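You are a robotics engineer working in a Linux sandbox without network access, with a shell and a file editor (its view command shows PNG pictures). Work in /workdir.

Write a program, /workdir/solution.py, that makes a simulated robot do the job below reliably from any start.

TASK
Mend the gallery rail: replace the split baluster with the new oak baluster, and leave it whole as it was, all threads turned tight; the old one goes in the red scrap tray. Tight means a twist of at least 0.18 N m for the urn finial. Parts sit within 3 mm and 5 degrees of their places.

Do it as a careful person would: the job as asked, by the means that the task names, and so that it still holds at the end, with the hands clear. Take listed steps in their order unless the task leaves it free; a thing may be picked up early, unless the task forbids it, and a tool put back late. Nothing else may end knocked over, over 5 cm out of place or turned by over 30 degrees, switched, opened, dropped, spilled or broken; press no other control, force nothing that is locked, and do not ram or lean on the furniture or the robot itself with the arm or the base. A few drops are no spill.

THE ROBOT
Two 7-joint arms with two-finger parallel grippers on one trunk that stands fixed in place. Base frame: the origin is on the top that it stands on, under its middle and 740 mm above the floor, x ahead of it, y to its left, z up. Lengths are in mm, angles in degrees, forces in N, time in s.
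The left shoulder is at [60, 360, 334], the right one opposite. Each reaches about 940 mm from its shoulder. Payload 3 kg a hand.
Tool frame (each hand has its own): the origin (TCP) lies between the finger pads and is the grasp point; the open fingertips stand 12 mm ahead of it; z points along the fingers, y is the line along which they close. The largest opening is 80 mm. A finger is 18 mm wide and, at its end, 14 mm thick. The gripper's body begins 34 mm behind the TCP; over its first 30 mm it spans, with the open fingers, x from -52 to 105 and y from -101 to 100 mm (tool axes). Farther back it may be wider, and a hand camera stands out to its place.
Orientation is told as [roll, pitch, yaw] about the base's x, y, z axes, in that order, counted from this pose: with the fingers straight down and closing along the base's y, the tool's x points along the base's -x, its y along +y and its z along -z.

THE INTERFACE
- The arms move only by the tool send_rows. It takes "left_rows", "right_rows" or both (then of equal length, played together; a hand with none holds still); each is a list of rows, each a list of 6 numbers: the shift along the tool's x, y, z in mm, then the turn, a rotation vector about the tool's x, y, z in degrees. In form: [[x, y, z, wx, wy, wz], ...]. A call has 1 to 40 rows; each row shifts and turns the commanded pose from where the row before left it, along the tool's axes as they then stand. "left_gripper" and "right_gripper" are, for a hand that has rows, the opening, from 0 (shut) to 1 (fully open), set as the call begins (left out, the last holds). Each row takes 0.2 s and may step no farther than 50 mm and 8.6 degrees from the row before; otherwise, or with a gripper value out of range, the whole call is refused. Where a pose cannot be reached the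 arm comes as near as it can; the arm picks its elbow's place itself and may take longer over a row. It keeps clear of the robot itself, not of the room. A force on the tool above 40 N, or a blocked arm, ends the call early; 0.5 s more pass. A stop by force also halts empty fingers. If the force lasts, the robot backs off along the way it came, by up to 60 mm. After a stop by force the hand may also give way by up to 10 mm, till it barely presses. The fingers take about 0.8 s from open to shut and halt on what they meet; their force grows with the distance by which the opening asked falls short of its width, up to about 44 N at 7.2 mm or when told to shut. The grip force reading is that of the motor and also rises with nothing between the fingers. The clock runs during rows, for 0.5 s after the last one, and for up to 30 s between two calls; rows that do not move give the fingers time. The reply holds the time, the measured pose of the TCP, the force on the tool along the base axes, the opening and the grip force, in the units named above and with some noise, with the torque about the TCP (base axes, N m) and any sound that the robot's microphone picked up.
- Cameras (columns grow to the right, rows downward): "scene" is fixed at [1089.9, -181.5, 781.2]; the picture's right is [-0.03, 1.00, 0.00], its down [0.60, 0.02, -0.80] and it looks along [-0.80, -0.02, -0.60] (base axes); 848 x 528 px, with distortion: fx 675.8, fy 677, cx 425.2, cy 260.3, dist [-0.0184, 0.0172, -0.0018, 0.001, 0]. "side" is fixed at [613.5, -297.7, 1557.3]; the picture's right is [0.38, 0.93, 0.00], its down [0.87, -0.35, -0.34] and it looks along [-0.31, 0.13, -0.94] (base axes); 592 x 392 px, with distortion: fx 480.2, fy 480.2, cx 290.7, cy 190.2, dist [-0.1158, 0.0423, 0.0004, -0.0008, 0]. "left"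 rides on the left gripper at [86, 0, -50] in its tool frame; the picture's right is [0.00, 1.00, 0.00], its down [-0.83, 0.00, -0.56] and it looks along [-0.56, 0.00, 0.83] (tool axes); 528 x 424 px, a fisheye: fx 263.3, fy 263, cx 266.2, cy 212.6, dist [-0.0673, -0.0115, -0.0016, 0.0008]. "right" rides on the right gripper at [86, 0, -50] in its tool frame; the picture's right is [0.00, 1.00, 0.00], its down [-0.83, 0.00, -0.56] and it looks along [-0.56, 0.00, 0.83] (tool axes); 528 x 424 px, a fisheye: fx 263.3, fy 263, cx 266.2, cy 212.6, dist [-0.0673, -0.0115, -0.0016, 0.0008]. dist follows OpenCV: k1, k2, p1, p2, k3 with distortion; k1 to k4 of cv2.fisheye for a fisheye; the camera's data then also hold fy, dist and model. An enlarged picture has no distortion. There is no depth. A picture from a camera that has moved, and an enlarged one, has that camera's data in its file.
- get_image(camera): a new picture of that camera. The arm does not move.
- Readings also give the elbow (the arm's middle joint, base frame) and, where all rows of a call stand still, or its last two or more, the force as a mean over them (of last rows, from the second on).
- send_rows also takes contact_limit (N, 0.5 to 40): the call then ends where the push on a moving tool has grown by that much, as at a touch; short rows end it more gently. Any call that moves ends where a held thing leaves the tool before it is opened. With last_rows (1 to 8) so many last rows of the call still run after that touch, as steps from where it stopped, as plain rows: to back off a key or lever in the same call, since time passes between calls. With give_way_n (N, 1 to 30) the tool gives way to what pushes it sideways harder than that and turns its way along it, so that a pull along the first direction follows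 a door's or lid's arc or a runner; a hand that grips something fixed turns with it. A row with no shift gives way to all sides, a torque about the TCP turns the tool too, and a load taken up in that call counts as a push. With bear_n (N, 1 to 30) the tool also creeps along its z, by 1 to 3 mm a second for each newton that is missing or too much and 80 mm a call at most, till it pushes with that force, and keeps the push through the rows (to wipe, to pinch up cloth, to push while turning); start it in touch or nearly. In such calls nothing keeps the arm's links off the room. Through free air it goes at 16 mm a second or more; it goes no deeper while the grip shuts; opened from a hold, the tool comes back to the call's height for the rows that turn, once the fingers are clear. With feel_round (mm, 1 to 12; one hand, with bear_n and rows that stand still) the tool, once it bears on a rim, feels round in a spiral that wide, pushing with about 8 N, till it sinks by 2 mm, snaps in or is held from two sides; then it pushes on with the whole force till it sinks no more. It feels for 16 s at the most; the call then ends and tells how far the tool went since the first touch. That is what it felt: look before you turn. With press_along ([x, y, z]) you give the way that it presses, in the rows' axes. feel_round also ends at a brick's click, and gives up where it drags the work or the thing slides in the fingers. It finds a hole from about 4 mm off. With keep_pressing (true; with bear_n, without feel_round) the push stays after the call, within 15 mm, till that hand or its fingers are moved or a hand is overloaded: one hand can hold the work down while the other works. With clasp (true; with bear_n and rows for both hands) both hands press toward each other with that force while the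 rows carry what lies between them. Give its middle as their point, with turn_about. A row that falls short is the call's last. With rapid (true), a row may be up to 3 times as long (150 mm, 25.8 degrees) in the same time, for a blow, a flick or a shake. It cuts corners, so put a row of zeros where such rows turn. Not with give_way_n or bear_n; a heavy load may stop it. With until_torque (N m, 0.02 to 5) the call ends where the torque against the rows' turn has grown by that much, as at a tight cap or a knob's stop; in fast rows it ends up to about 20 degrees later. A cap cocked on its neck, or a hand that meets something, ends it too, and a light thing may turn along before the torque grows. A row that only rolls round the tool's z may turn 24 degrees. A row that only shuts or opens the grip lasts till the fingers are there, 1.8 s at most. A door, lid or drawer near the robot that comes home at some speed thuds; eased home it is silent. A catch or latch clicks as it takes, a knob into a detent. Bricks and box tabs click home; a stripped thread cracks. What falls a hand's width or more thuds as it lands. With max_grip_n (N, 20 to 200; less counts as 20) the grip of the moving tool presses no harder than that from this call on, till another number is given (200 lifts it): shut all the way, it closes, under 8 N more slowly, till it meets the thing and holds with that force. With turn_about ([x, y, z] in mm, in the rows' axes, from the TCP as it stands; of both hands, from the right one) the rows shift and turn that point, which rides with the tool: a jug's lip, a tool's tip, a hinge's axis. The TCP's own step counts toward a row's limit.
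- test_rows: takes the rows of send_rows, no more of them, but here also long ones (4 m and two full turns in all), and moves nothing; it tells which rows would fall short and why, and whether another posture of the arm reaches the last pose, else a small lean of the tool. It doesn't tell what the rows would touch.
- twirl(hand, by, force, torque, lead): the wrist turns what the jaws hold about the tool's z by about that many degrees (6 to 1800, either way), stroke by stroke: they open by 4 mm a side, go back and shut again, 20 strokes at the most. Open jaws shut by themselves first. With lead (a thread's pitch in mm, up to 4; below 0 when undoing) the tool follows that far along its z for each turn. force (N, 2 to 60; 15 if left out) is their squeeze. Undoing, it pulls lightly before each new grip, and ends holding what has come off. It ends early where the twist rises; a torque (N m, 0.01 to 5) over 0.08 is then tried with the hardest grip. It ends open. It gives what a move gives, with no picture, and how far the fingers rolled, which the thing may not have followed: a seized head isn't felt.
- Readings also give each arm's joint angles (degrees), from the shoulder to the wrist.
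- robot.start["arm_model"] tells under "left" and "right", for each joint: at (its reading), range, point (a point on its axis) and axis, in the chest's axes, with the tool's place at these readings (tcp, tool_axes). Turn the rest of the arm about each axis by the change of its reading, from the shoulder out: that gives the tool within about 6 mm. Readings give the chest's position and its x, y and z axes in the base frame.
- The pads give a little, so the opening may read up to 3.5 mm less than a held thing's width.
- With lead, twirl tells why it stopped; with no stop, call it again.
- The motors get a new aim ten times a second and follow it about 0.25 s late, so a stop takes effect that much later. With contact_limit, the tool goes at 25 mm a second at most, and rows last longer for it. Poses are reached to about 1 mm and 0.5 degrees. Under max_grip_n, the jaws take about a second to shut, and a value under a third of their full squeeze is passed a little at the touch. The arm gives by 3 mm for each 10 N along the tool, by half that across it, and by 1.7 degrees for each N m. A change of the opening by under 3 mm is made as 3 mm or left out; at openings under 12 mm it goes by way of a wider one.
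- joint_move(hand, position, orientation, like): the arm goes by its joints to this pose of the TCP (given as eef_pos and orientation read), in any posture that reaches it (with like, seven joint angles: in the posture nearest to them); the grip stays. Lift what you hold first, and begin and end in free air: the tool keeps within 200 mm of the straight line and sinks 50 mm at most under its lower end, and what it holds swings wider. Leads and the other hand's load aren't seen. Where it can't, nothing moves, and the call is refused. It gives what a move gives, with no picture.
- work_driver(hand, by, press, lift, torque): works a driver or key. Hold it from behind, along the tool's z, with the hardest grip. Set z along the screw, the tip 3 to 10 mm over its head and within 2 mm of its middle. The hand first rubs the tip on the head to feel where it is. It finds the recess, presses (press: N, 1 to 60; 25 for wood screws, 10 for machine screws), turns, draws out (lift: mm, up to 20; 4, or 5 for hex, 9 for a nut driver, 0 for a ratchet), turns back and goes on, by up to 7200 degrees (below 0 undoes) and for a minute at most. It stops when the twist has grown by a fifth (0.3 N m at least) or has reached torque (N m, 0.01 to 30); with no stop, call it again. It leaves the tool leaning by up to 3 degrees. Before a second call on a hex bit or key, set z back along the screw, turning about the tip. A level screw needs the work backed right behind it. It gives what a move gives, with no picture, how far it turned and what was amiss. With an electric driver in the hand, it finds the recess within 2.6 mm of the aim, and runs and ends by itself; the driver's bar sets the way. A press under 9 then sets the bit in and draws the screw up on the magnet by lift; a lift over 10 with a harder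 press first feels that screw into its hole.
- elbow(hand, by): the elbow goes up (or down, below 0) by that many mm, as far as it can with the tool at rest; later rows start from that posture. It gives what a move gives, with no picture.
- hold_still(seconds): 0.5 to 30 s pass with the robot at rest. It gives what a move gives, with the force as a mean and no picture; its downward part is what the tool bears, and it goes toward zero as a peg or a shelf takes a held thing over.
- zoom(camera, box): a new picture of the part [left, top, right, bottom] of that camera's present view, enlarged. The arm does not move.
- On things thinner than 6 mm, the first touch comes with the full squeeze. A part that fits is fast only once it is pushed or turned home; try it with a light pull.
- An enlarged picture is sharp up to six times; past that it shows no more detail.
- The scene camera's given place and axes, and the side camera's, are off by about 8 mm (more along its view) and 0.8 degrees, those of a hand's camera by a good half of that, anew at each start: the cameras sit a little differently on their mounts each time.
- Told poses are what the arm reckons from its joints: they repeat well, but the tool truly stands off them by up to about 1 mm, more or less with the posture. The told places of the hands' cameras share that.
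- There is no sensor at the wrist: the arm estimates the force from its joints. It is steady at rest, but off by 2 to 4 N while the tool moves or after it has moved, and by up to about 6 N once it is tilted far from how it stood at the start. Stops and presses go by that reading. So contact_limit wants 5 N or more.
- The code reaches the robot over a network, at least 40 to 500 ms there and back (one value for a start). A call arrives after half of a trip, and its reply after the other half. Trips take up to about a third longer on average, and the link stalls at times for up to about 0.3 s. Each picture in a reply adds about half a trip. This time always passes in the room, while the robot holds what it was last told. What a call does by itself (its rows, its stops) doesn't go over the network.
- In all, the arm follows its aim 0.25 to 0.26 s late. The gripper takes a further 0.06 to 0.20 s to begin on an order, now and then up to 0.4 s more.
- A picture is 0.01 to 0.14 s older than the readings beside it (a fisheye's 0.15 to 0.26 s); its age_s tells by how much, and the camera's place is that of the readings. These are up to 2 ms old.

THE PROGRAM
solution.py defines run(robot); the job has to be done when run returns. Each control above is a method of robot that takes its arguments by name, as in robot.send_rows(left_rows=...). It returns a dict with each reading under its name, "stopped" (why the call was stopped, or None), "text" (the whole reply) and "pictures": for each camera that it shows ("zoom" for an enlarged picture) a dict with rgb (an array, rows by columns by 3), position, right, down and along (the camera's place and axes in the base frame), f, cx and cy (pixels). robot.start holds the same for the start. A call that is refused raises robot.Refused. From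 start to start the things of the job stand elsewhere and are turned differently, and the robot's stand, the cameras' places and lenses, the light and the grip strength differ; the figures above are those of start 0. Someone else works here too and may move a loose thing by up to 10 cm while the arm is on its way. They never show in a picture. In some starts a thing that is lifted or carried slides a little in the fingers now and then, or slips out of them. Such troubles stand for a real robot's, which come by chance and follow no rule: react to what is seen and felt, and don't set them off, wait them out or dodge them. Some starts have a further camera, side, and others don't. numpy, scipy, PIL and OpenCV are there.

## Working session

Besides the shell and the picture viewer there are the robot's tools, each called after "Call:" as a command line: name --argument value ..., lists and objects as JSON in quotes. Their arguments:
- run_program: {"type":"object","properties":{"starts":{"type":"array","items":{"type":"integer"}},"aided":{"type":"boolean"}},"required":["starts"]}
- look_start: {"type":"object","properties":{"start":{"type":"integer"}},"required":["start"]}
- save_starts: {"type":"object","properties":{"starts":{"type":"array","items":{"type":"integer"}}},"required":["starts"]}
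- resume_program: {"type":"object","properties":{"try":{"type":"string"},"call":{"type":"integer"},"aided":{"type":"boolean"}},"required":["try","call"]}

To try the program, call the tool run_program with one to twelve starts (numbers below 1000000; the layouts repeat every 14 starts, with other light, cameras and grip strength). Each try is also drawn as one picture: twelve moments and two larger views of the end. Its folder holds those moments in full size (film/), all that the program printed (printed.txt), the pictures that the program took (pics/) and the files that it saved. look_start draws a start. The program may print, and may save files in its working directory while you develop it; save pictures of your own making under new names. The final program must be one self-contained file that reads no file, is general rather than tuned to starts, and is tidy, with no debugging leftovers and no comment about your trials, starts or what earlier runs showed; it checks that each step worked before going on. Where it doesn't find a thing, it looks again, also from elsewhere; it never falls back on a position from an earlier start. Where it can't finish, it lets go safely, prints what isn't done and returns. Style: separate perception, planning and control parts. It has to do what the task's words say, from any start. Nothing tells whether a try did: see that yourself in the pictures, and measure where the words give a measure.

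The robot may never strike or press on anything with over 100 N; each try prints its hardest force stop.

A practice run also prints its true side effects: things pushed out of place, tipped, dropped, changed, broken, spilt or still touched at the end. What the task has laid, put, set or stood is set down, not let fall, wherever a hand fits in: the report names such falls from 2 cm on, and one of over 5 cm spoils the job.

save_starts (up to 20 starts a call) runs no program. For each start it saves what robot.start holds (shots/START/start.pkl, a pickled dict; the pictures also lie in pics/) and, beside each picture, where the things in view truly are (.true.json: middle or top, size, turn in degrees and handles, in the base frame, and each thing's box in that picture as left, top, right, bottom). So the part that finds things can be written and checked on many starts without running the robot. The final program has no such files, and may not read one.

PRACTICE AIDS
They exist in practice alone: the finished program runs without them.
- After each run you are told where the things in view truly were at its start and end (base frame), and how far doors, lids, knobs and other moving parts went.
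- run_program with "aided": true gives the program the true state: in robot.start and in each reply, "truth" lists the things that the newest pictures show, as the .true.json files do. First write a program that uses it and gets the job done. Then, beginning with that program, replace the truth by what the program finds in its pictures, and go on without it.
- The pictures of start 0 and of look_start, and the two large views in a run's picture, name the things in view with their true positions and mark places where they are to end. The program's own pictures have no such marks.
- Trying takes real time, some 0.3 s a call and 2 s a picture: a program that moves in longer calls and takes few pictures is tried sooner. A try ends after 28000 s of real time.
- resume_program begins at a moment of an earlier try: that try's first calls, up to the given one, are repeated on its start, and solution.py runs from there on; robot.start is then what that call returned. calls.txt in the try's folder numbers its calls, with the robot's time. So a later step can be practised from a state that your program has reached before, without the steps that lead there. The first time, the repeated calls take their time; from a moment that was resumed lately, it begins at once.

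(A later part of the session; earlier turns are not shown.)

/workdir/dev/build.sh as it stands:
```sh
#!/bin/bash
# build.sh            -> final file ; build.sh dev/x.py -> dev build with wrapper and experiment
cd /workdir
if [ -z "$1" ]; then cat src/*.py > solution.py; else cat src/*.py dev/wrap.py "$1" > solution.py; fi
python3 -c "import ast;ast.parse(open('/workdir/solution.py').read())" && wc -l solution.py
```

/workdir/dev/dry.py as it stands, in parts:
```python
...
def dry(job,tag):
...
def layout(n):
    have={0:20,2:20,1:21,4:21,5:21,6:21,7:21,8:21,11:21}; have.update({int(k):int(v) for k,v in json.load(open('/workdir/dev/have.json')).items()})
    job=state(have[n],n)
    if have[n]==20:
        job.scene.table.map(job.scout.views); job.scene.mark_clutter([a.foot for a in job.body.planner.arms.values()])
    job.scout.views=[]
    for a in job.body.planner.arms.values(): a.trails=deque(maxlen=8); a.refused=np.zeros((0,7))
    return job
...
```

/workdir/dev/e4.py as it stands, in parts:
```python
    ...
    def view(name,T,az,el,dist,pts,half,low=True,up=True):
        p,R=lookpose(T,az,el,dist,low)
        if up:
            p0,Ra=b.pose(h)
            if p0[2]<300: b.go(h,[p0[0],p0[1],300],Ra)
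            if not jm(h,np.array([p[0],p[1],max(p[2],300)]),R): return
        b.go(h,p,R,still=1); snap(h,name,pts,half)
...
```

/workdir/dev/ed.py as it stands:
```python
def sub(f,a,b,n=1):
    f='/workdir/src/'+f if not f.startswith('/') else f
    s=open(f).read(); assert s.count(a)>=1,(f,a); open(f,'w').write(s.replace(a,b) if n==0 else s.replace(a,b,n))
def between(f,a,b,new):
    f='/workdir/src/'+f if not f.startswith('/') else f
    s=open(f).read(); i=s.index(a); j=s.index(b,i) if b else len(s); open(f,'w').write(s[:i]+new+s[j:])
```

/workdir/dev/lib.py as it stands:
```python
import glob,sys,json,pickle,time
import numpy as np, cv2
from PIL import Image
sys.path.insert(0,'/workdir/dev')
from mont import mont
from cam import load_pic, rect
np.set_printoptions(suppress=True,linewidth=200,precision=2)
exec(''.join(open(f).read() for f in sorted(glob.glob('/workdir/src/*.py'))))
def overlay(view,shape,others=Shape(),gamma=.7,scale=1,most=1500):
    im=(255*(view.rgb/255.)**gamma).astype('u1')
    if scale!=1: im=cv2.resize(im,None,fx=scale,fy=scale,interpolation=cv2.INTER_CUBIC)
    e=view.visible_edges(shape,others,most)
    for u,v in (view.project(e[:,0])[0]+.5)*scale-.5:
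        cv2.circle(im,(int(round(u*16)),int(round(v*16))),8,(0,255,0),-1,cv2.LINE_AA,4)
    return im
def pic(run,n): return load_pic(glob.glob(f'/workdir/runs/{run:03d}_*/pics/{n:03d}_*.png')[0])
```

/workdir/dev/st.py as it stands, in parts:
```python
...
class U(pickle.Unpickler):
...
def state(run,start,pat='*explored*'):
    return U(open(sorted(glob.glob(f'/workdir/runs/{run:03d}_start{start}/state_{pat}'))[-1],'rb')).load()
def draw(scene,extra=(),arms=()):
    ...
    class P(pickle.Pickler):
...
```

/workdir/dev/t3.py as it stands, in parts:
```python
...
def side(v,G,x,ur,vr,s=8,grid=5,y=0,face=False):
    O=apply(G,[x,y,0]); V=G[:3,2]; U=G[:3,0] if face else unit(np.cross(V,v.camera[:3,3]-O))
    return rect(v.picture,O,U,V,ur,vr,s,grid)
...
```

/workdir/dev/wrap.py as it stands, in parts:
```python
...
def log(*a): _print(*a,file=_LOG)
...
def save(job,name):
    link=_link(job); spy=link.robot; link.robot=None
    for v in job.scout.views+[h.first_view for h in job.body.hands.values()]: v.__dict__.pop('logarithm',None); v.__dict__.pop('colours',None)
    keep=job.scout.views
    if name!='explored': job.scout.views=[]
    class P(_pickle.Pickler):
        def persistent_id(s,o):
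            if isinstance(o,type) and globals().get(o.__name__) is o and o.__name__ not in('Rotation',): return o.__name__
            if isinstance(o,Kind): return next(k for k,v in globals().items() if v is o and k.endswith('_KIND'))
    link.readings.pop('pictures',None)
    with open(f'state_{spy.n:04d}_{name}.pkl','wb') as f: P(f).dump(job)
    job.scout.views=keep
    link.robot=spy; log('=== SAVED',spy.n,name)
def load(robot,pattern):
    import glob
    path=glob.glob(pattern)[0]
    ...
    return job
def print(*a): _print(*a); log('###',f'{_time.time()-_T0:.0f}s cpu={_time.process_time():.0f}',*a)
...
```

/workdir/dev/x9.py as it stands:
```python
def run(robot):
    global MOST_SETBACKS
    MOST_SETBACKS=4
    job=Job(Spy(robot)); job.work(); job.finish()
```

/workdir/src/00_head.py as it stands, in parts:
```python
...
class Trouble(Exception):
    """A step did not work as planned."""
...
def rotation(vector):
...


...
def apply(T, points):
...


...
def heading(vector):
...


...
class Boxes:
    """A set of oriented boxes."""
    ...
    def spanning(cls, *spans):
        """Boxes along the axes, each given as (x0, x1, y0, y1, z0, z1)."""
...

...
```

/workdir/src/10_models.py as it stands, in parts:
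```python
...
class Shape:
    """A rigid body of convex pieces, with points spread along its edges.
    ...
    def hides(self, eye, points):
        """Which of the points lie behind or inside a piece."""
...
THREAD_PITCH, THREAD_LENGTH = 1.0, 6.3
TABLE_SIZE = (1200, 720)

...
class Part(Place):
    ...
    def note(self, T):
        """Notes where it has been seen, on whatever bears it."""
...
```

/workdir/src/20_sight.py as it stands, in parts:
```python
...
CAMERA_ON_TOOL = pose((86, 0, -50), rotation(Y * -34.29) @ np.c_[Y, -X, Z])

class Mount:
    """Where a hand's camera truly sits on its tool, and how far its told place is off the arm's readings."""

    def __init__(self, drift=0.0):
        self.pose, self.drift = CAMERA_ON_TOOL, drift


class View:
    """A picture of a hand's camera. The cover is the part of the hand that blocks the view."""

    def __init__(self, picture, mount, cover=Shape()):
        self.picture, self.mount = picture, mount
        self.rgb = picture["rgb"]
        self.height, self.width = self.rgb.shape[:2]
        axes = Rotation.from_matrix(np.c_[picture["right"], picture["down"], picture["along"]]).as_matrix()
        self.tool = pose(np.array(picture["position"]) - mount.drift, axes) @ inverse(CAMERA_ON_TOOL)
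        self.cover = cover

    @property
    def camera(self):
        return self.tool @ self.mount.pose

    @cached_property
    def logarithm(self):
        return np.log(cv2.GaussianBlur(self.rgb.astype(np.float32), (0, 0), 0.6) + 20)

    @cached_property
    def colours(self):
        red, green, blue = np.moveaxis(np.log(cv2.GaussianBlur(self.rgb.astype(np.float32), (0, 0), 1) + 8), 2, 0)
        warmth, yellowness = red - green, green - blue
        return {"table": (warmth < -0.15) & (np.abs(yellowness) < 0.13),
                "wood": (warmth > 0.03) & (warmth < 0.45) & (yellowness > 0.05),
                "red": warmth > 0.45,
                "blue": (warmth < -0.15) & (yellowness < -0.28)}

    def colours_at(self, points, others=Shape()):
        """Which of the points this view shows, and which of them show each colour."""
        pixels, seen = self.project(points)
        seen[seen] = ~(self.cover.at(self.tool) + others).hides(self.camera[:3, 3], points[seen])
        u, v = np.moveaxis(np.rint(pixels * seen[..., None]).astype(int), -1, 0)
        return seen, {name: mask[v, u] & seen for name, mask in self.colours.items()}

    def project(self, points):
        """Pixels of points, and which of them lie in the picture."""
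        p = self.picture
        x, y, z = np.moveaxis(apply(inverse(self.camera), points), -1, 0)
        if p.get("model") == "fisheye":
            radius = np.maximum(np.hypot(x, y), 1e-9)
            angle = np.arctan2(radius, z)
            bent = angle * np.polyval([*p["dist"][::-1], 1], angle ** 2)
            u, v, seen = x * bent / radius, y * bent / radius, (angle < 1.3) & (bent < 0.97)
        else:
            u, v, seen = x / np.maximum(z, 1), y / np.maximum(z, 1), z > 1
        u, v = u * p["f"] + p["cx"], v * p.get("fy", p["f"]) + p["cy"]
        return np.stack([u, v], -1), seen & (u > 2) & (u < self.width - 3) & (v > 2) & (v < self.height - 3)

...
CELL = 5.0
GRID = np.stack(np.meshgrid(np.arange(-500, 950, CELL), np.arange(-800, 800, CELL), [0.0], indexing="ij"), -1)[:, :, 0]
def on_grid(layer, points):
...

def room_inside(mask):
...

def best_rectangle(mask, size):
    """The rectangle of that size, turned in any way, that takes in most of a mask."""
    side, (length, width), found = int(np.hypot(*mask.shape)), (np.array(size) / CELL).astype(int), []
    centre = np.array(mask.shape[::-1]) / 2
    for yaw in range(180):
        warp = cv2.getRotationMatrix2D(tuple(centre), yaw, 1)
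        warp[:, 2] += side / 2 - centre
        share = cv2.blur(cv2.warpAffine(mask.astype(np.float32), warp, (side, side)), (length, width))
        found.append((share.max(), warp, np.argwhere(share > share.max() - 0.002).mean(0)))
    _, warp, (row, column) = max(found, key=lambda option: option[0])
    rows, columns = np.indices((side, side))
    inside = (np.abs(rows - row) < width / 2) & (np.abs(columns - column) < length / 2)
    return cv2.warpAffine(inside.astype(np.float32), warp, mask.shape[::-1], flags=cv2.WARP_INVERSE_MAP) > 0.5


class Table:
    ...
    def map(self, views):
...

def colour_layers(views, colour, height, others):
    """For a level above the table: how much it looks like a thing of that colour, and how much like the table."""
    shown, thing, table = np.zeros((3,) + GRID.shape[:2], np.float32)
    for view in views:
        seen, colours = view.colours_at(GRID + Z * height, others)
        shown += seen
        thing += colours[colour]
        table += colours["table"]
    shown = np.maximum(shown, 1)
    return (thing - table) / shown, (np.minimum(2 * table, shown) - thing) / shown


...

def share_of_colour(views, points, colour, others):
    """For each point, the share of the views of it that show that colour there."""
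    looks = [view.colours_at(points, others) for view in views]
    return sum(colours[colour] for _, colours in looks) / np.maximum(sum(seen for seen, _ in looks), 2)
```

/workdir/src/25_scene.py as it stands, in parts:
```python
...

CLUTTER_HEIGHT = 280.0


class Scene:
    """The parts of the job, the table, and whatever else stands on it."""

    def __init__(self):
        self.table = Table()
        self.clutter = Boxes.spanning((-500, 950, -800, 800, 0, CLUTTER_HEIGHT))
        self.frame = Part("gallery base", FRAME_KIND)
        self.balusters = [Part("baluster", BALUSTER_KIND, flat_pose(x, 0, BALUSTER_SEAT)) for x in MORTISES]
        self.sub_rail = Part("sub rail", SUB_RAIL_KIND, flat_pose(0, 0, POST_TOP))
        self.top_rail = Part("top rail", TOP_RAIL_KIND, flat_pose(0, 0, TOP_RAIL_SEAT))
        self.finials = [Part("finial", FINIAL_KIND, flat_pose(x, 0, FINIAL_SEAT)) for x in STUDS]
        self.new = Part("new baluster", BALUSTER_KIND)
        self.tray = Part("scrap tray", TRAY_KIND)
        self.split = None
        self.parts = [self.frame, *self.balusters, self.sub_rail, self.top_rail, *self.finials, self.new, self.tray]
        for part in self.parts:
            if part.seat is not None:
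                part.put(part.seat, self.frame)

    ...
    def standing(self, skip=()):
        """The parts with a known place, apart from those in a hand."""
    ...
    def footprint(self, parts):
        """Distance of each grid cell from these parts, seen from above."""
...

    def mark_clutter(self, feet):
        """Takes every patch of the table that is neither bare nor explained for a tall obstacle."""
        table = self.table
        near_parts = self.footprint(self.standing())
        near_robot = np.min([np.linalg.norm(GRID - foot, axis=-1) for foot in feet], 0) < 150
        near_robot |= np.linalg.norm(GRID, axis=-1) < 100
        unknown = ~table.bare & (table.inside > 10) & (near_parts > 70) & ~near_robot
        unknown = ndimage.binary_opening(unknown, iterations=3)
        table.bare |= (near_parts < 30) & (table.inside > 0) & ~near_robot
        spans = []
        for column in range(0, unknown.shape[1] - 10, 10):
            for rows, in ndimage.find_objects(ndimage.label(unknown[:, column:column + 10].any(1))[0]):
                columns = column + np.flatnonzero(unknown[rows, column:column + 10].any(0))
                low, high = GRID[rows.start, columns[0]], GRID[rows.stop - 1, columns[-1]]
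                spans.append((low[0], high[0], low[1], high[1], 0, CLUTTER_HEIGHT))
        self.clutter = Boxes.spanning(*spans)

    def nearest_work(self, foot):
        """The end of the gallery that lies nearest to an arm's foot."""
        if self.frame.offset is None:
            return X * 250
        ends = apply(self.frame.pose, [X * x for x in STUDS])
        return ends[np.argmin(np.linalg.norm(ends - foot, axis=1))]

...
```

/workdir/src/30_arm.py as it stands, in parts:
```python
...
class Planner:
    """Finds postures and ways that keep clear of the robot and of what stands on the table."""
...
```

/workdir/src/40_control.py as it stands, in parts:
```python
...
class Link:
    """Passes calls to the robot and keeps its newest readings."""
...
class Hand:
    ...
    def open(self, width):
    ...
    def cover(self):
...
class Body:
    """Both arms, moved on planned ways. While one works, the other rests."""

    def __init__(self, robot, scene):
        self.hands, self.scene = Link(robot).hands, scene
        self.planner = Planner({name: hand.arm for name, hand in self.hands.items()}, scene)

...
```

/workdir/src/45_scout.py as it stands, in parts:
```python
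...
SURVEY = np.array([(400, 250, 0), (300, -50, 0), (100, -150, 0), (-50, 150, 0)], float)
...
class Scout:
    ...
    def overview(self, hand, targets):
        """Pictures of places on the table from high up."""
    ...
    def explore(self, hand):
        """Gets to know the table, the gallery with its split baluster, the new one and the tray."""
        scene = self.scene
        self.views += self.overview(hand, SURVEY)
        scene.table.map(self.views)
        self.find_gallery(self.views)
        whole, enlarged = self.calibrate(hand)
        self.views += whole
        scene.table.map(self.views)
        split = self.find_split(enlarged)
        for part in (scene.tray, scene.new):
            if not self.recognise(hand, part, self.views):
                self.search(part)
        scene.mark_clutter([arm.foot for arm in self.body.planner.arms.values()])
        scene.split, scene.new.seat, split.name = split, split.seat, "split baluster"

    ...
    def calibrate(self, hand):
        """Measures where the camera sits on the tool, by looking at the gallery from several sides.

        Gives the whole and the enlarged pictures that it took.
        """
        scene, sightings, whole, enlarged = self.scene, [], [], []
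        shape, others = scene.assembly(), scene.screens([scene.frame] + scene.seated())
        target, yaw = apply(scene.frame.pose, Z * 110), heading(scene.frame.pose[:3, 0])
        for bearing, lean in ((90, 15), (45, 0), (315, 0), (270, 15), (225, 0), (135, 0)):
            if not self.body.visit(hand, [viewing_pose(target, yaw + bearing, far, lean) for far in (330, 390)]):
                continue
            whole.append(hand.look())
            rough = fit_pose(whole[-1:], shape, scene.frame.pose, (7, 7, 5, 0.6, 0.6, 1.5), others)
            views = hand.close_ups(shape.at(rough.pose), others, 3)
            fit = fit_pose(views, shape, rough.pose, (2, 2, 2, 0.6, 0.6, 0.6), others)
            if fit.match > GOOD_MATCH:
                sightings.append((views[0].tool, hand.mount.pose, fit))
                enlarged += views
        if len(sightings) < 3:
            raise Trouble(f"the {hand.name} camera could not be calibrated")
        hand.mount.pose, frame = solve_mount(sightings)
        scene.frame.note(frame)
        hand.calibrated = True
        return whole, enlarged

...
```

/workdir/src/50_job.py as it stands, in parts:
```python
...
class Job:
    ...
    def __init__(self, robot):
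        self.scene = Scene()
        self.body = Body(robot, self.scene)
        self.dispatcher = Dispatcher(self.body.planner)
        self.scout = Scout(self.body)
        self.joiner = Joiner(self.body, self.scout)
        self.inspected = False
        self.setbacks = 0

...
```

View /workdir/dev/view/a.png

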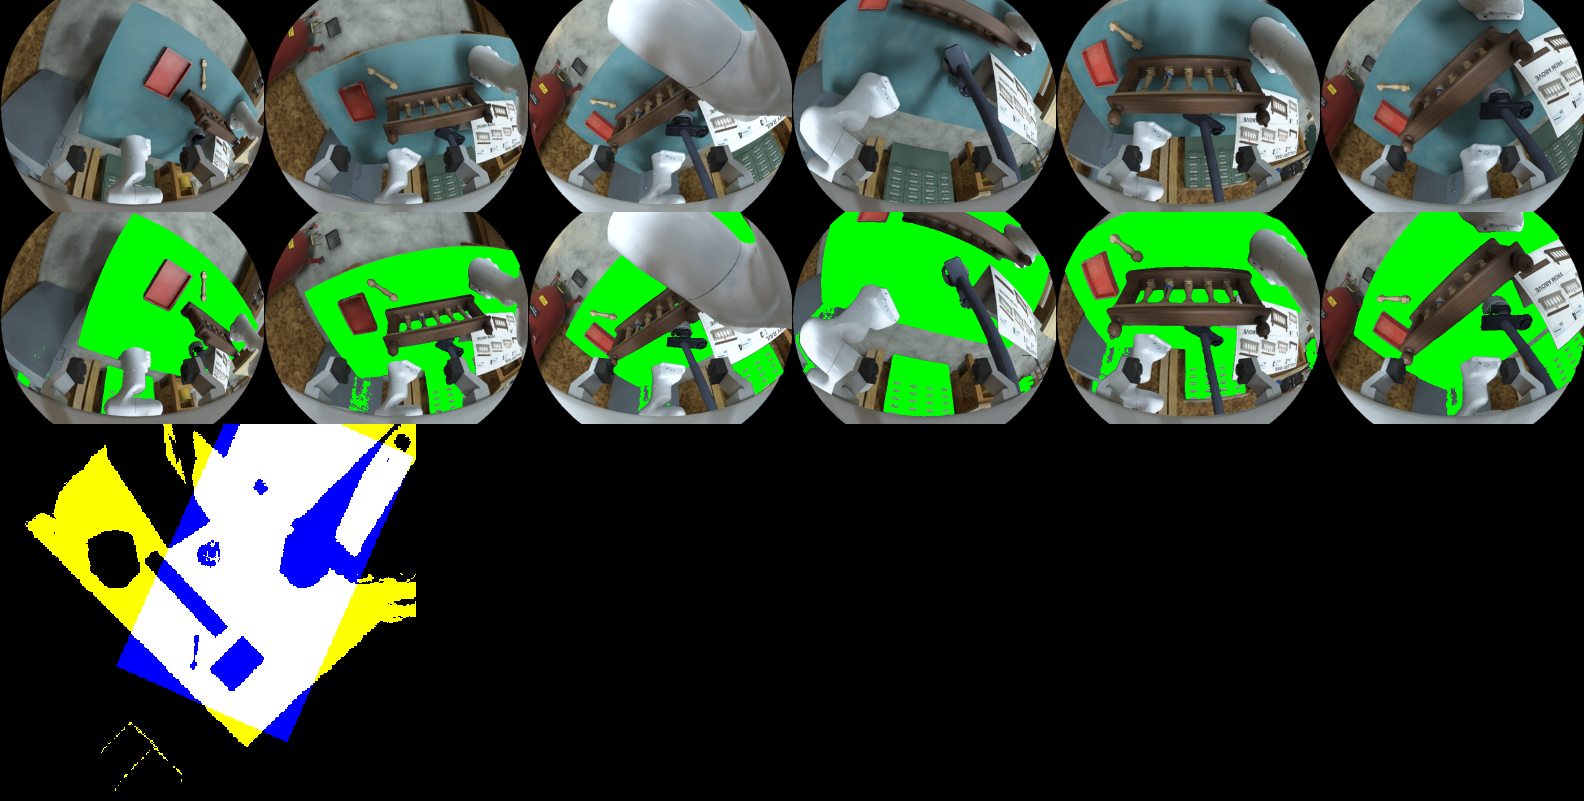

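```bash
cd /workdir/dev; cat > t29.py <<'E'
from st import *
have={0:20,2:20,1:21,4:21,5:21,6:21,7:21,8:21,11:21}; have.update({int(k):int(v) for k,v in json.load(open('/workdir/dev/have.json')).items()})
import glob,re
for d in sorted(glob.glob('/workdir/runs/02*_start*')):
    if not glob.glob(d+'/state_*explored*'): continue
    r,n=map(int,re.findall(r'(\d+)_start(\d+)',d)[0])
    job=state(r,n); views=job.scout.views
    out=[]
    for v in views[:4]:
        red, green, blue = np.moveaxis(np.log(cv2.GaussianBlur(v.rgb.astype(np.float32), (0, 0), 1) + 8), 2, 0)
        w,y=red-green,green-blue
        px,seen=v.project(np.array([[x,yy,0] for x in range(150,400,10) for yy in range(0,300,10)],float))
        px=px[seen].astype(int); m=v.colours['table'][px[:,1],px[:,0]]; px=px[m]
        if len(px)>20: out.append(np.r_[np.percentile(w[px[:,1],px[:,0]],[5,50,95]),np.percentile(y[px[:,1],px[:,0]],[5,50,95])])
    ins=job.scene.table.inside>0; P=GRID[ins][:,:2]; c=P.mean(0); ev=np.linalg.eigh(np.cov(P.T))[1][:,1]
    print(r,n,np.median(out,0),c.round(),round(heading(ev)%180))
E
OMP_NUM_THREADS=1 python3 t29.py
```

```text
20 0 [-0.39 -0.33 -0.24 -0.05 -0.04  0.01] [-10.  88.] 79
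20 2 [-0.4  -0.36 -0.29 -0.07 -0.05 -0.04] [ -9. -81.] 88
21 1 [-0.35 -0.3  -0.23  0.01  0.02  0.05] [ 75. -24.] 47
21 11 [-0.35 -0.31 -0.23  0.04  0.06  0.09] [ 62. -78.] 90
21 4 [-0.39 -0.33 -0.26 -0.03 -0.02  0.  ] [ 76. -18.] 46
21 5 [-0.41 -0.35 -0.26 -0.02  0.    0.03] [78. 52.] 47
21 6 [-0.4  -0.33 -0.22 -0.09 -0.07 -0.04] [72. 46.] 47
21 7 [-0.34 -0.29 -0.21 -0.02  0.    0.03] [206. 116.] 45
21 8 [-0.39 -0.35 -0.25 -0.05 -0.04 -0.02] [209. 116.] 45
22 0 [-0.39 -0.33 -0.25 -0.05 -0.04  0.01] [ 77. -26.] 47
22 7 [-0.34 -0.29 -0.2  -0.02  0.    0.03] [206. 116.] 45
23 10 [-0.26 -0.21 -0.16  0.02  0.04  0.06] [ 74. -23.] 47
23 12 [-0.38 -0.33 -0.22 -0.01  0.01  0.04] [135. 114.] 45
23 13 [-0.41 -0.36 -0.26 -0.07 -0.05 -0.02] [ 52. 214.] 151
23 3 [-0.34 -0.3  -0.24 -0.    0.01  0.03] [ 62. -75.] 90
23 5 [-0.41 -0.35 -0.26 -0.02  0.    0.03] [78. 52.] 47
23 8 [-0.39 -0.35 -0.26 -0.05 -0.04 -0.02] [209. 116.] 45
23 9 [-0.38 -0.33 -0.26 -0.03 -0.02  0.  ] [ 74. -23.] 47
```

```bash
cd /workdir/dev; cat > t30.py <<'E'
from st import *
rows=[]
for n in range(28):
    st=pickle.load(open(f'/workdir/shots/{n}/start.pkl','rb'))
    for h in ('left','right'):
        t=json.load(open(f'/workdir/shots/{n}/pics/000_{h}.true.json')); t=t if isinstance(t,list) else t.get('things',t)
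        v=View(st['pictures'][h],Mount())
        red, green, blue = np.moveaxis(np.log(cv2.GaussianBlur(v.rgb.astype(np.float32), (0, 0), 1) + 8), 2, 0)
        w,y=red-green,green-blue
        def at(P):
            px,seen=v.project(np.array(P,float)); px=px[seen].astype(int)
            return np.array([np.median(w[px[:,1],px[:,0]]),np.median(y[px[:,1],px[:,0]]),np.median(green[px[:,1],px[:,0]])]) if len(px)>5 else np.full(3,np.nan)
        tab=at([[x,yy,0] for x in range(0,250,10) for yy in range(-250,250,10)])
        tray=[x for x in t if 'tray' in x['name']]; rail=[x for x in t if 'top rail' in x['name']]
        tr=at([np.array(tray[0]['centre'])*[1,1,0]+[a,b,4] for a in range(-20,21,10) for b in range(-20,21,10)]) if tray else np.full(3,np.nan)
        ra=at([np.array(rail[0]['centre'])+[0,0,9]+rotation(Z*rail[0]['yaw'])@(Y*a) for a in range(-120,121,10)]) if rail else np.full(3,np.nan)
        wh=at([[60,s*360,z] for s in (-1,1) for z in range(60,200,10)])
        rows.append(np.r_[n,h=='left',tab,tr,ra,wh])
rows=np.array(rows)
for r in rows[np.argsort(rows[:,2])]: print(r[:2].astype(int),r[2:5],r[5:8],r[8:11],r[11:])
E
OMP_NUM_THREADS=1 python3 t30.py
```

```text
Traceback (most recent call last):
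  File "/workdir/dev/t30.py", line 15, in <module>
    tr=at([np.array(tray[0]['centre'])*[1,1,0]+[a,b,4] for a in range(-20,21,10) for b in range(-20,21,10)]) if tray else np.full(3,np.nan)
                    ~~~~~~~^^^^^^^^^^
KeyError: 'centre'
```

```bash
cd /workdir/dev; sed -i "s/if 'tray' in x\['name'\]\]/if 'tray' in x['name'] and 'centre' in x]/; s/if 'top rail' in x\['name'\]\]/if 'top rail' in x['name'] and 'centre' in x]/" t30.py; OMP_NUM_THREADS=1 python3 t30.py
```

```text
[0 0] [-0.37 -0.06  4.82] [0.68 0.13 4.76] [nan nan nan] [nan nan nan]
[15  0] [-0.36 -0.02  4.67] [nan nan nan] [nan nan nan] [nan nan nan]
[5 0] [-0.33  0.01  4.79] [0.75 0.21 4.58] [nan nan nan] [nan nan nan]
[21  0] [-0.32 -0.03  4.68] [0.74 0.15 4.41] [-0.17  0.02  4.61] [nan nan nan]
[23  1] [-0.32  0.04  4.94] [nan nan nan] [nan nan nan] [nan nan nan]
[0 1] [-0.3  -0.03  5.01] [0.65 0.1  4.76] [nan nan nan] [nan nan nan]
[24  0] [-0.3  -0.01  4.68] [0.84 0.19 4.44] [nan nan nan] [nan nan nan]
[10  0] [-0.3  -0.01  4.77] [nan nan nan] [nan nan nan] [nan nan nan]
[14  0] [-0.25  0.08  4.79] [0.79 0.27 4.73] [nan nan nan] [nan nan nan]
[10  1] [-0.23  0.03  4.87] [nan nan nan] [nan nan nan] [nan nan nan]
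[25  1] [-0.21 -0.01  4.83] [nan nan nan] [nan nan nan] [nan nan nan]
[13  0] [-0.17  0.01  4.74] [0.78 0.15 4.66] [nan nan nan] [nan nan nan]
[1 0] [-0.14  0.07  4.47] [0.86 0.24 4.3 ] [nan nan nan] [nan nan nan]
[27  0] [0.11 0.22 4.54] [nan nan nan] [nan nan nan] [nan nan nan]
[8 1] [0.13 0.09 4.94] [nan nan nan] [-0.29 -0.03  4.92] [nan nan nan]
[20  0] [0.16 0.22 4.09] [nan nan nan] [nan nan nan] [nan nan nan]
[21  1] [0.17 0.15 4.44] [0.71 0.18 4.37] [-0.28  0.03  4.66] [nan nan nan]
[22  1] [0.18 0.14 4.64] [0.69 0.13 4.67] [nan nan nan] [nan nan nan]
[3 1] [nan nan nan] [nan nan nan] [nan nan nan] [nan nan nan]
[18  1] [nan nan nan] [0.61 0.1  4.31] [nan nan nan] [nan nan nan]
[18  0] [nan nan nan] [nan nan nan] [nan nan nan] [nan nan nan]
[19  1] [nan nan nan] [0.6  0.15 4.87] [nan nan nan] [nan nan nan]
[19  0] [nan nan nan] [0.75 0.22 4.66] [nan nan nan] [nan nan nan]
[20  1] [nan nan nan] [nan nan nan] [nan nan nan] [nan nan nan]
[3 0] [nan nan nan] [nan nan nan] [nan nan nan] [nan nan nan]
[22  0] [nan nan nan] [0.85 0.21 4.46] [nan nan nan] [nan nan nan]
[17  0] [nan nan nan] [nan nan nan] [nan nan nan] [nan nan nan]
[23  0] [nan nan nan] [nan nan nan] [nan nan nan] [nan nan nan]
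[24  1] [nan nan nan] [0.62 0.13 4.66] [nan nan nan] [nan nan nan]
[2 0] [nan nan nan] [nan nan nan] [nan nan nan] [nan nan nan]
[2 1] [nan nan nan] [nan nan nan] [nan nan nan] [nan nan nan]
[25  0] [nan nan nan] [nan nan nan] [nan nan nan] [nan nan nan]
[26  1] [nan nan nan] [0.62 0.09 4.86] [nan nan nan] [nan nan nan]
[26  0] [nan nan nan] [0.7  0.15 4.86] [nan nan nan] [nan nan nan]
[27  1] [nan nan nan] [nan nan nan] [nan nan nan] [nan nan nan]
[1 1] [nan nan nan] [0.64 0.15 4.61] [nan nan nan] [nan nan nan]
[12  0] [nan nan nan] [0.81 0.23 4.49] [nan nan nan] [nan nan nan]
[7 0] [nan nan nan] [nan nan nan] [nan nan nan] [nan nan nan]
[8 0] [nan nan nan] [nan nan nan] [nan nan nan] [nan nan nan]
[9 1] [nan nan nan] [0.7  0.13 4.38] [nan nan nan] [nan nan nan]
[9 0] [nan nan nan] [nan nan nan] [nan nan nan] [nan nan nan]
[6 0] [nan nan nan] [0.78 0.14 4.39] [nan nan nan] [nan nan nan]
[6 1] [nan nan nan] [0.54 0.01 4.61] [nan nan nan] [nan nan nan]
[11  1] [nan nan nan] [nan nan nan] [nan nan nan] [nan nan nan]
[11  0] [nan nan nan] [nan nan nan] [nan nan nan] [nan nan nan]
[12  1] [nan nan nan] [0.52 0.08 4.74] [nan nan nan] [nan nan nan]
[7 1] [nan nan nan] [nan nan nan] [nan nan nan] [nan nan nan]
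[13  1] [nan nan nan] [0.57 0.07 4.72] [nan nan nan] [nan nan nan]
[5 1] [nan nan nan] [0.65 0.14 4.64] [nan nan nan] [nan nan nan]
[14  1] [nan nan nan] [0.63 0.19 4.82] [nan nan nan] [nan nan nan]
[4 0] [nan nan nan] [nan nan nan] [nan nan nan] [nan nan nan]
[15  1] [nan nan nan] [nan nan nan] [nan nan nan] [nan nan nan]
[4 1] [nan nan nan] [0.67 0.12 4.61] [nan nan nan] [nan nan nan]
[16  1] [nan nan nan] [nan nan nan] [nan nan nan] [nan nan nan]
[16  0] [nan nan nan] [nan nan nan] [nan nan nan] [nan nan nan]
[17  1] [nan nan nan] [nan nan nan] [nan nan nan] [nan nan nan]
```

```bash
cd /workdir/dev; cat > t31.py <<'E'
from st import *
import glob,re
seen_=set()
for d in sorted(glob.glob('/workdir/runs/02*_start*'))[::-1]:
    if not glob.glob(d+'/state_*explored*'): continue
    r,n=map(int,re.findall(r'(\d+)_start(\d+)',d)[0])
    if n in seen_: continue
    seen_.add(n)
    job=state(r,n); views=job.scout.views; sc=job.scene
    acc={k:[] for k in('table','rail','tray','new','arm')}
    for v in views:
        L=np.log(cv2.GaussianBlur(v.rgb.astype(np.float32), (0, 0), 1) + 8); red, green, blue = np.moveaxis(L, 2, 0)
        C=np.dstack([red-green,green-blue,green])
        def at(P):
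            px,seen=v.project(np.array(P,float)); px=px[seen].astype(int); return C[px[:,1],px[:,0]]
        acc['table'].append(at([[x,yy,0] for x in range(0,300,10) for yy in range(-250,250,10)]))
        acc['rail'].append(at(apply(sc.top_rail.pose,[[x,0,18] for x in range(-130,130,5)])))
        acc['tray'].append(at(apply(sc.tray.pose,[[x,y,4] for x in range(-40,40,5) for y in (-10,0,10)])))
        acc['new'].append(at(apply(sc.new.pose,[[0,0,z] for z in (20,22,52,55,120,124)])))
        acc['arm'].append(at([[60,s*360,z] for s in (-1,1) for z in range(60,200,10)]))
    print(n,*[f'{k} {np.median(np.concatenate(a),0)}' for k,a in acc.items()])
E
OMP_NUM_THREADS=1 python3 t31.py
```

```text
9 table [-0.27  0.01  4.33] rail [0.22 0.18 4.37] tray [0.69 0.18 4.38] new [0.14 0.27 4.99] arm [-0.01  0.03  4.94]
8 table [-0.3  -0.03  4.7 ] rail [0.21 0.17 4.6 ] tray [0.71 0.16 4.62] new [0.12 0.23 5.22] arm [-0.03  0.02  4.98]
5 table [-0.26  0.02  4.51] rail [0.2  0.2  4.48] tray [0.68 0.2  4.5 ] new [0.11 0.27 5.09] arm [-0.04  0.02  5.04]
3 table [-0.05  0.05  4.54] rail [0.28 0.23 4.62] tray [0.82 0.21 4.53] new [0.17 0.28 5.16] arm [0.02 0.05 4.9 ]
13 table [-0.3  -0.02  4.42] rail [0.18 0.16 4.47] tray [0.66 0.14 4.54] new [0.1  0.22 5.11] arm [-0.06 -0.03  5.02]
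12 table [-0.27  0.02  4.53] rail [0.22 0.2  4.49] tray [0.74 0.2  4.46] new [0.13 0.28 5.06] arm [0.   0.05 4.91]
10 table [-0.12  0.06  4.42] rail [0.34 0.24 4.44] tray [0.8  0.23 4.53] new [0.24 0.3  5.11] arm [0.11 0.07 4.96]
7 table [-0.23  0.01  4.66] rail [0.27 0.21 4.56] tray [0.73 0.2  4.57] new [0.18 0.27 5.16] arm [0.04 0.05 4.96]
0 table [-0.28 -0.01  4.58] rail [0.21 0.16 4.63] tray [0.67 0.15 4.67] new [0.12 0.23 5.2 ] arm [-0.01  0.05  4.93]
6 table [-0.29 -0.05  4.46] rail [0.2  0.12 4.44] tray [0.69 0.11 4.44] new [0.11 0.2  4.97] arm [-0.03 -0.01  4.84]
4 table [-0.19  0.01  4.53] rail [0.21 0.17 4.54] tray [0.7  0.18 4.56] new [0.12 0.25 5.16] arm [-0.03 -0.    5.14]
11 table [-0.    0.14  4.4 ] rail [0.27 0.28 4.46] tray [0.76 0.26 4.38] new [0.17 0.34 5.  ] arm [0.   0.07 5.12]
1 table [-0.25  0.05  4.44] rail [0.24 0.22 4.47] tray [0.73 0.22 4.45] new [0.15 0.3  5.02] arm [0.04 0.11 4.82]
2 table [-0.21 -0.03  4.31] rail [0.22 0.17 4.38] tray [0.71 0.15 4.28] new [0.12 0.22 4.9 ] arm [-0.04 -0.03  5.07]
```

```bash
cd /workdir/dev; cp -r ../src /tmp/src_bak2; cat > /tmp/e.py <<'E'
from ed import *
between('20_sight.py','class Mount:','class View:','''class Mount:
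    """How a hand's camera is off.

    pose: where it truly sits on its tool; drift: of its told place from the arm's readings; cast: of its colours
    """

    def __init__(self, drift=0.0):
        self.pose, self.drift, self.cast = CAMERA_ON_TOOL, drift, 0.0


''')
between('20_sight.py','''    @cached_property
    def colours(self):''','    def project(self, points):','''    @cached_property
    def tints(self):
        """Warmth (red over green) and yellowness (green over blue) of each pixel."""
        return -np.diff(np.log(cv2.GaussianBlur(self.rgb.astype(np.float32), (0, 0), 1) + 8), axis=2)

    def tints_at(self, points, others=Shape()):
        """Which of the points this view shows, and the tints there."""
        pixels, seen = self.project(points)
        seen[seen] = ~(self.cover.at(self.tool) + others).hides(self.camera[:3, 3], points[seen])
        u, v = np.moveaxis(np.rint(pixels * seen[..., None]).astype(int), -1, 0)
        return seen, self.tints[v, u]

    def colours_at(self, points, others=Shape()):
        """Which of the points this view shows, and which of them show each colour."""
        seen, tints = self.tints_at(points, others)
        warmth, yellowness = np.moveaxis(tints - self.mount.cast, -1, 0)
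        return seen, {"table": seen & (warmth < -0.16) & (np.abs(yellowness) < 0.1),
                      "wood": seen & (warmth > 0.03) & (warmth < 0.45) & (yellowness > 0.05),
                      "red": seen & (warmth > 0.45),
                      "blue": seen & (warmth < -0.15) & (yellowness < -0.28)}

''')
between('20_sight.py','def best_rectangle(','def colour_layers(','''def best_rectangle(layer, size):
    """The rectangle of that size, turned in any way, that takes in most of a layer."""
    side, (length, width), found = int(np.hypot(*layer.shape)), (np.array(size) / CELL).astype(int), []
    centre = np.array(layer.shape[::-1]) / 2
    for yaw in range(180):
        warp = cv2.getRotationMatrix2D(tuple(centre), yaw, 1)
        warp[:, 2] += side / 2 - centre
        share = cv2.blur(cv2.warpAffine(layer.astype(np.float32), warp, (side, side)), (length, width))
        found.append((share.max(), warp, np.argwhere(share > share.max() - 0.002).mean(0)))
    _, warp, (row, column) = max(found, key=lambda option: option[0])
    rows, columns = np.indices((side, side))
    inside = (np.abs(rows - row) < width / 2) & (np.abs(columns - column) < length / 2)
    return cv2.warpAffine(inside.astype(np.float32), warp, layer.shape[::-1], flags=cv2.WARP_INVERSE_MAP) > 0.5


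def colour_cast(views):
    """How far a camera's tints are off, going by the table, which is the coolest large patch at the robot's foot."""
    points = GRID[np.linalg.norm(GRID - X * 130, axis=-1) < 260]
    tints = np.concatenate([tints[seen] for seen, tints in (view.tints_at(points) for view in views)])
    return np.median(tints[tints[:, 0] < np.percentile(tints[:, 0], 40)], 0) - TABLE_TINT


class Table:
    """Where the table top is, and where it has been seen bare. The robot's feet stand on it."""

    def __init__(self, feet):
        self.from_feet = np.min([np.linalg.norm(GRID - foot, axis=-1) for foot in feet], 0)
        self.bare = np.zeros(GRID.shape[:2], bool)
        self.inside = np.full(self.bare.shape, -1000.0)

    def map(self, views):
        share = share_of_colour(views, GRID, "table")
        bare = ndimage.binary_opening(share > 0, iterations=2)
        if bare.sum() * CELL ** 2 < 400 ** 2:
            raise Trouble("the table is not in sight")
        inside = best_rectangle(np.sqrt(share) + 40 * (self.from_feet < 25), TABLE_SIZE)
        self.bare, self.inside = bare & inside, room_inside(inside)

    def depth(self, points):
        """How far points lie inside the table's edge."""
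        return on_grid(self.inside, points)


''')
sub('20_sight.py','def share_of_colour(views, points, colour, others):','def share_of_colour(views, points, colour, others=Shape()):')
sub('10_models.py','TABLE_SIZE = (1200, 720)','TABLE_SIZE, TABLE_TINT = (1200, 720), np.array([-0.35, -0.01])')
sub('25_scene.py','CLUTTER_HEIGHT = 280.0','CLUTTER_HEIGHT, LOW_CLUTTER_HEIGHT = 280.0, 170.0')
sub('25_scene.py','''    def __init__(self):
        self.table = Table()''','''    def __init__(self, feet):
        self.table = Table(feet)''')
between('25_scene.py','    def mark_clutter(','    def nearest_work(','''    def mark_clutter(self):
        """Takes every patch of the table that is neither bare nor explained for an obstacle.

        The assembly card leans away from the gallery, so it is low on that side.
        """
        table, near_parts = self.table, self.footprint(self.standing())
        near_robot = (table.from_feet < 150) | (np.linalg.norm(GRID, axis=-1) < 100)
        unknown = ~table.bare & (table.inside > 10) & (near_parts > 70) & ~near_robot
        unknown, low = ndimage.binary_opening(unknown, iterations=3), self.footprint([self.frame]) < 130
        table.bare |= (near_parts < 30) & (table.inside > 0) & ~near_robot
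        self.clutter = boxes_over(unknown & low, LOW_CLUTTER_HEIGHT) + boxes_over(unknown & ~low, CLUTTER_HEIGHT)

''')
sub('25_scene.py','''class Scene:''','''def boxes_over(mask, height, strip=10):
    """Boxes on the table that cover a mask, strip by strip."""
    spans = []
    for column in range(0, mask.shape[1] - strip, strip):
        for rows, in ndimage.find_objects(ndimage.label(mask[:, column:column + strip].any(1))[0]):
            columns = column + np.flatnonzero(mask[rows, column:column + strip].any(0))
            low, high = GRID[rows.start, columns[0]], GRID[rows.stop - 1, columns[-1]]
            spans.append((low[0], high[0], low[1], high[1], 0, height))
    return Boxes.spanning(*spans)


class Scene:''')
sub('45_scout.py','scene.mark_clutter([arm.foot for arm in self.body.planner.arms.values()])','scene.mark_clutter()')
sub('45_scout.py','''        self.views += self.overview(hand, SURVEY)
        scene.table.map(self.views)''','''        views = self.overview(hand, SURVEY)
        if not views:
            raise Trouble("there is no place to look from")
        hand.mount.cast = colour_cast(views)
        self.views += views
        scene.table.map(self.views)''')
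sub('45_scout.py','''        scene.frame.note(frame)
        hand.calibrated = True''','''        scene.frame.note(frame)
        hand.mount.cast, hand.calibrated = colour_cast(whole), True''')
sub('40_control.py','''    def __init__(self, robot, scene):
        self.hands, self.scene = Link(robot).hands, scene
        self.planner = Planner({name: hand.arm for name, hand in self.hands.items()}, scene)''','''    def __init__(self, hands, scene):
        self.hands, self.scene = hands, scene
        self.planner = Planner({name: hand.arm for name, hand in hands.items()}, scene)''')
sub('50_job.py','''        self.scene = Scene()
        self.body = Body(robot, self.scene)''','''        hands = Link(robot).hands
        self.scene = Scene([hand.arm.foot for hand in hands.values()])
        self.body = Body(hands, self.scene)''')
sub('/workdir/dev/dry.py','''    if have[n]==20:
        job.scene.table.map(job.scout.views); job.scene.mark_clutter([a.foot for a in job.body.planner.arms.values()])
''','''    upgrade(job)
''')
sub('/workdir/dev/wrap.py',"v.__dict__.pop('colours',None)","v.__dict__.pop('tints',None)")
open('/workdir/dev/st.py','a').write('''
def upgrade(job):
    sc=job.scene; views=job.scout.views
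    for h in job.body.hands.values(): h.mount.cast=0.0
    sc.table=Table([a.foot for a in job.body.planner.arms.values()])
    views[0].mount.cast=colour_cast(views[4:]); sc.table.map(views); sc.mark_clutter()
''')
E
PYTHONPATH=. python3 /tmp/e.py; cat > t32.py <<'E'
from st import *
import glob,re
seen_=set(); ims=[]
for d in sorted(glob.glob('/workdir/runs/02*_start*'))[::-1]:
    if not glob.glob(d+'/state_*explored*'): continue
    r,n=map(int,re.findall(r'(\d+)_start(\d+)',d)[0])
    if n in seen_: continue
    seen_.add(n)
    job=state(r,n); views=job.scout.views; sc=job.scene
    for h in job.body.hands.values(): h.mount.cast=0.0
    c1=colour_cast(views[:4]); c2=colour_cast(views[4:])
    def rect():
        ins=sc.table.inside>0; P=GRID[ins][:,:2]; c=P.mean(0); ev=np.linalg.eigh(np.cov(P.T))[1][:,1]; return c.round(),round(heading(ev)%180)
    sc.table=Table([a.foot for a in job.body.planner.arms.values()]); views[0].mount.cast=c1; sc.table.map(views[:4]); a=rect()
    upgrade(job); print(n,c1,c2,a,rect(),len(sc.clutter.half)); ims.append(cv2.resize(draw(sc),None,fx=.5,fy=.5,interpolation=cv2.INTER_AREA))
ims.append(ims[0]*0)
cv2.imwrite('view/a.png',np.vstack([np.hstack(ims[i:i+5]) for i in (0,5,10)])[...,::-1])
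E
OMP_NUM_THREADS=1 python3 t32.py
```

```text
9 [ 0.02 -0.01] [ 0.02 -0.01] (array([ 77., -19.]), 47) (array([ 77., -19.]), 47) 12
8 [-0.01 -0.04] [ 0.   -0.04] (array([208., 118.]), 45) (array([208., 118.]), 45) 10
5 [-0.  0.] [0.   0.01] (array([78., 52.]), 47) (array([78., 52.]), 47) 14
3 [0.05 0.02] [0.06 0.02] (array([ 62., -72.]), 90) (array([ 62., -78.]), 90) 12
13 [-0.02 -0.05] [-0.02 -0.04] (array([ 77., -19.]), 47) (array([ 77., -19.]), 47) 15
12 [0.02 0.01] [0.03 0.01] (array([137., 117.]), 45) (array([137., 117.]), 45) 12
10 [0.14 0.04] [0.14 0.04] (array([ 75., -21.]), 47) (array([ 75., -21.]), 47) 16
7 [0.05 0.  ] [0.07 0.  ] (array([206., 116.]), 45) (array([208., 118.]), 45) 9
0 [ 0.01 -0.03] [ 0.01 -0.03] (array([ 77., -26.]), 47) (array([ 72., -24.]), 47) 9
6 [-0.   -0.07] [ 0.   -0.07] (array([75., 49.]), 47) (array([72., 46.]), 47) 9
4 [ 0.01 -0.01] [ 0.01 -0.01] (array([ 77., -19.]), 47) (array([ 77., -19.]), 47) 15
11 [0.04 0.06] [0.05 0.06] (array([ 62., -70.]), 90) (array([ 62., -78.]), 90) 12
1 [0.04 0.03] [0.04 0.03] (array([ 78., -20.]), 47) (array([ 74., -23.]), 47) 10
2 [-0.03 -0.05] [-0.01 -0.05] (array([ 62., -75.]), 90) (array([ 62., -78.]), 90) 5
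```

View /workdir/dev/view/a.png

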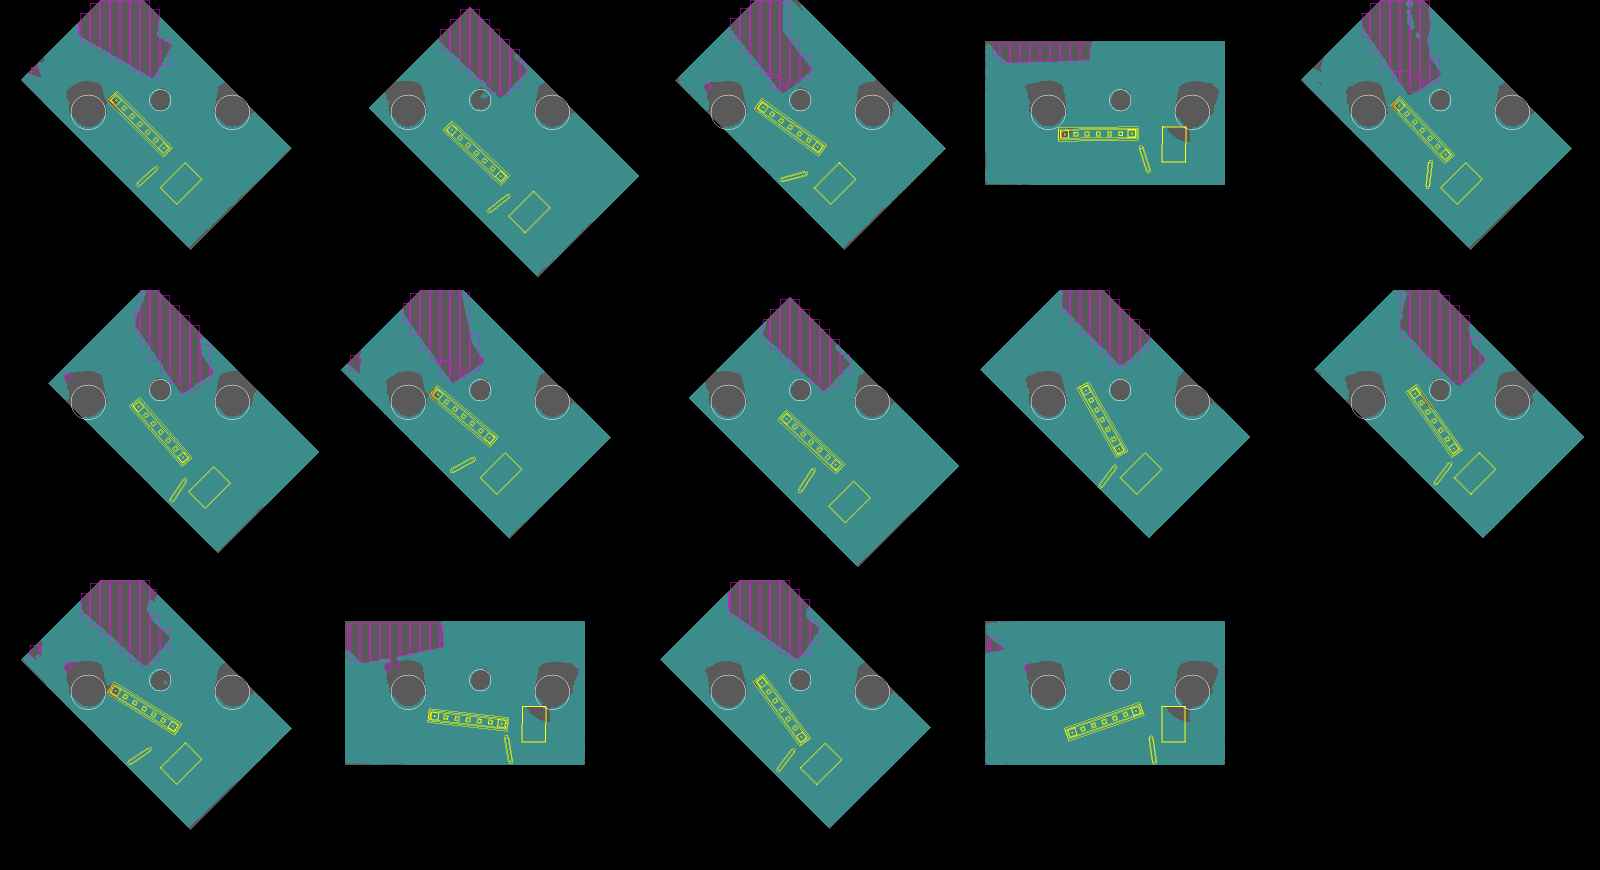

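```bash
cd /workdir/dev; (OMP_NUM_THREADS=1 timeout 560 python3 dry.py 10 0 > /tmp/d1.txt 2>&1 &  OMP_NUM_THREADS=1 timeout 560 python3 dry.py 13 7 > /tmp/d2.txt 2>&1; wait); cat /tmp/d1.txt /tmp/d2.txt
```

```text
10 cpu 154 finia:l -0.6/5.6 w4,4 60 13s | finia:l 1.0/5.8 w1,1 246 20s | top r:r -0.9/0.4 w3,2  13s | sub r:r -0.8/5.8 w1,1  3s | split:l -1.2/-1.0 w1,2  4s | new b:r -0.4/-1.4 w5,1  2s | sub r:r -2.1/-1.0 w3,2  5s | top r:r -1.3/-1.1 w1,3  2s | finia:l -0.8/-0.4 w3,3 60 21s | finia:l -0.2/1.1 w3,2 222 51s
0 cpu 118 finia:l 0.2/5.9 w6,7 228 16s | finia:r 1.0/6.0 w2,3 300 18s | top r:r -1.0/0.6 w1,1  9s | sub r:r -0.9/6.0 w1,2  13s | split:l -1.4/-1.0 w1,2  3s | new b:r -0.4/-1.2 w3,6  6s | sub r:r -2.1/-0.9 w1,2  2s | top r:r -1.2/-1.0 w1,3  2s | finia:l -1.2/0.2 w3,6 156 11s | finia:r -1.2/1.0 w3,3 300 17s
13 cpu 155 finia:l -0.4/5.6 w2,4 78 10s | finia:l 1.1/5.9 w1,3 216 20s | top r:r -0.9/1.1 w2,1  9s | sub r:r -0.8/6.4 w1,1  8s | split:l -1.3/-1.0 w1,3  5s | new b:l -1.3/-1.3 w1,4  4s | sub r:r -1.6/-0.8 w4,1  2s | top r:r -1.1/-0.9 w1,1  1s | finia:l -0.9/-0.1 w3,8 78 24s | finia:l -0.2/1.1 w2,3 234 51s
7 cpu 116 finia:l 1.0/6.6 w1,3 300 13s | finia:l 1.0/6.6 w2,2 300 16s | top r:r -0.4/1.6 w1,3  14s | sub r:r -0.1/6.7 w2,4  11s | split:l -1.1/-1.1 w1,2  5s | new b:r -0.5/-1.1 w1,1  2s | sub r:r -1.3/-0.3 w4,3  4s | top r:r -0.6/-0.4 w2,3  3s | finia:l -0.7/1.1 w1,4 300 9s | finia:l -0.2/1.1 w3,4 288 26s
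```

```bash
cd /workdir; sed -i 's/MOST_SETBACKS=4/MOST_SETBACKS=7/' dev/x9.py; dev/build.sh dev/x9.py; cat dev/sl.sh
```

```text
2226 solution.py
#!/bin/bash
# short log: sl.sh run start [maxwidth]
grep -vE " zoom |get_image" /workdir/runs/$(printf %03d $((10#$1)))_start$2/log.txt | sed -E 's/ rows=/ /; s/send_rows/S/; s/joint_move/J/; s/ lead=\S* force=\S*//; s/, /,/g; s/\.0([],])/\1/g; s/ sd=.*//; s/ +/ /g; s/contact_limit/cl/' | cut -c1-${3:-200}
```

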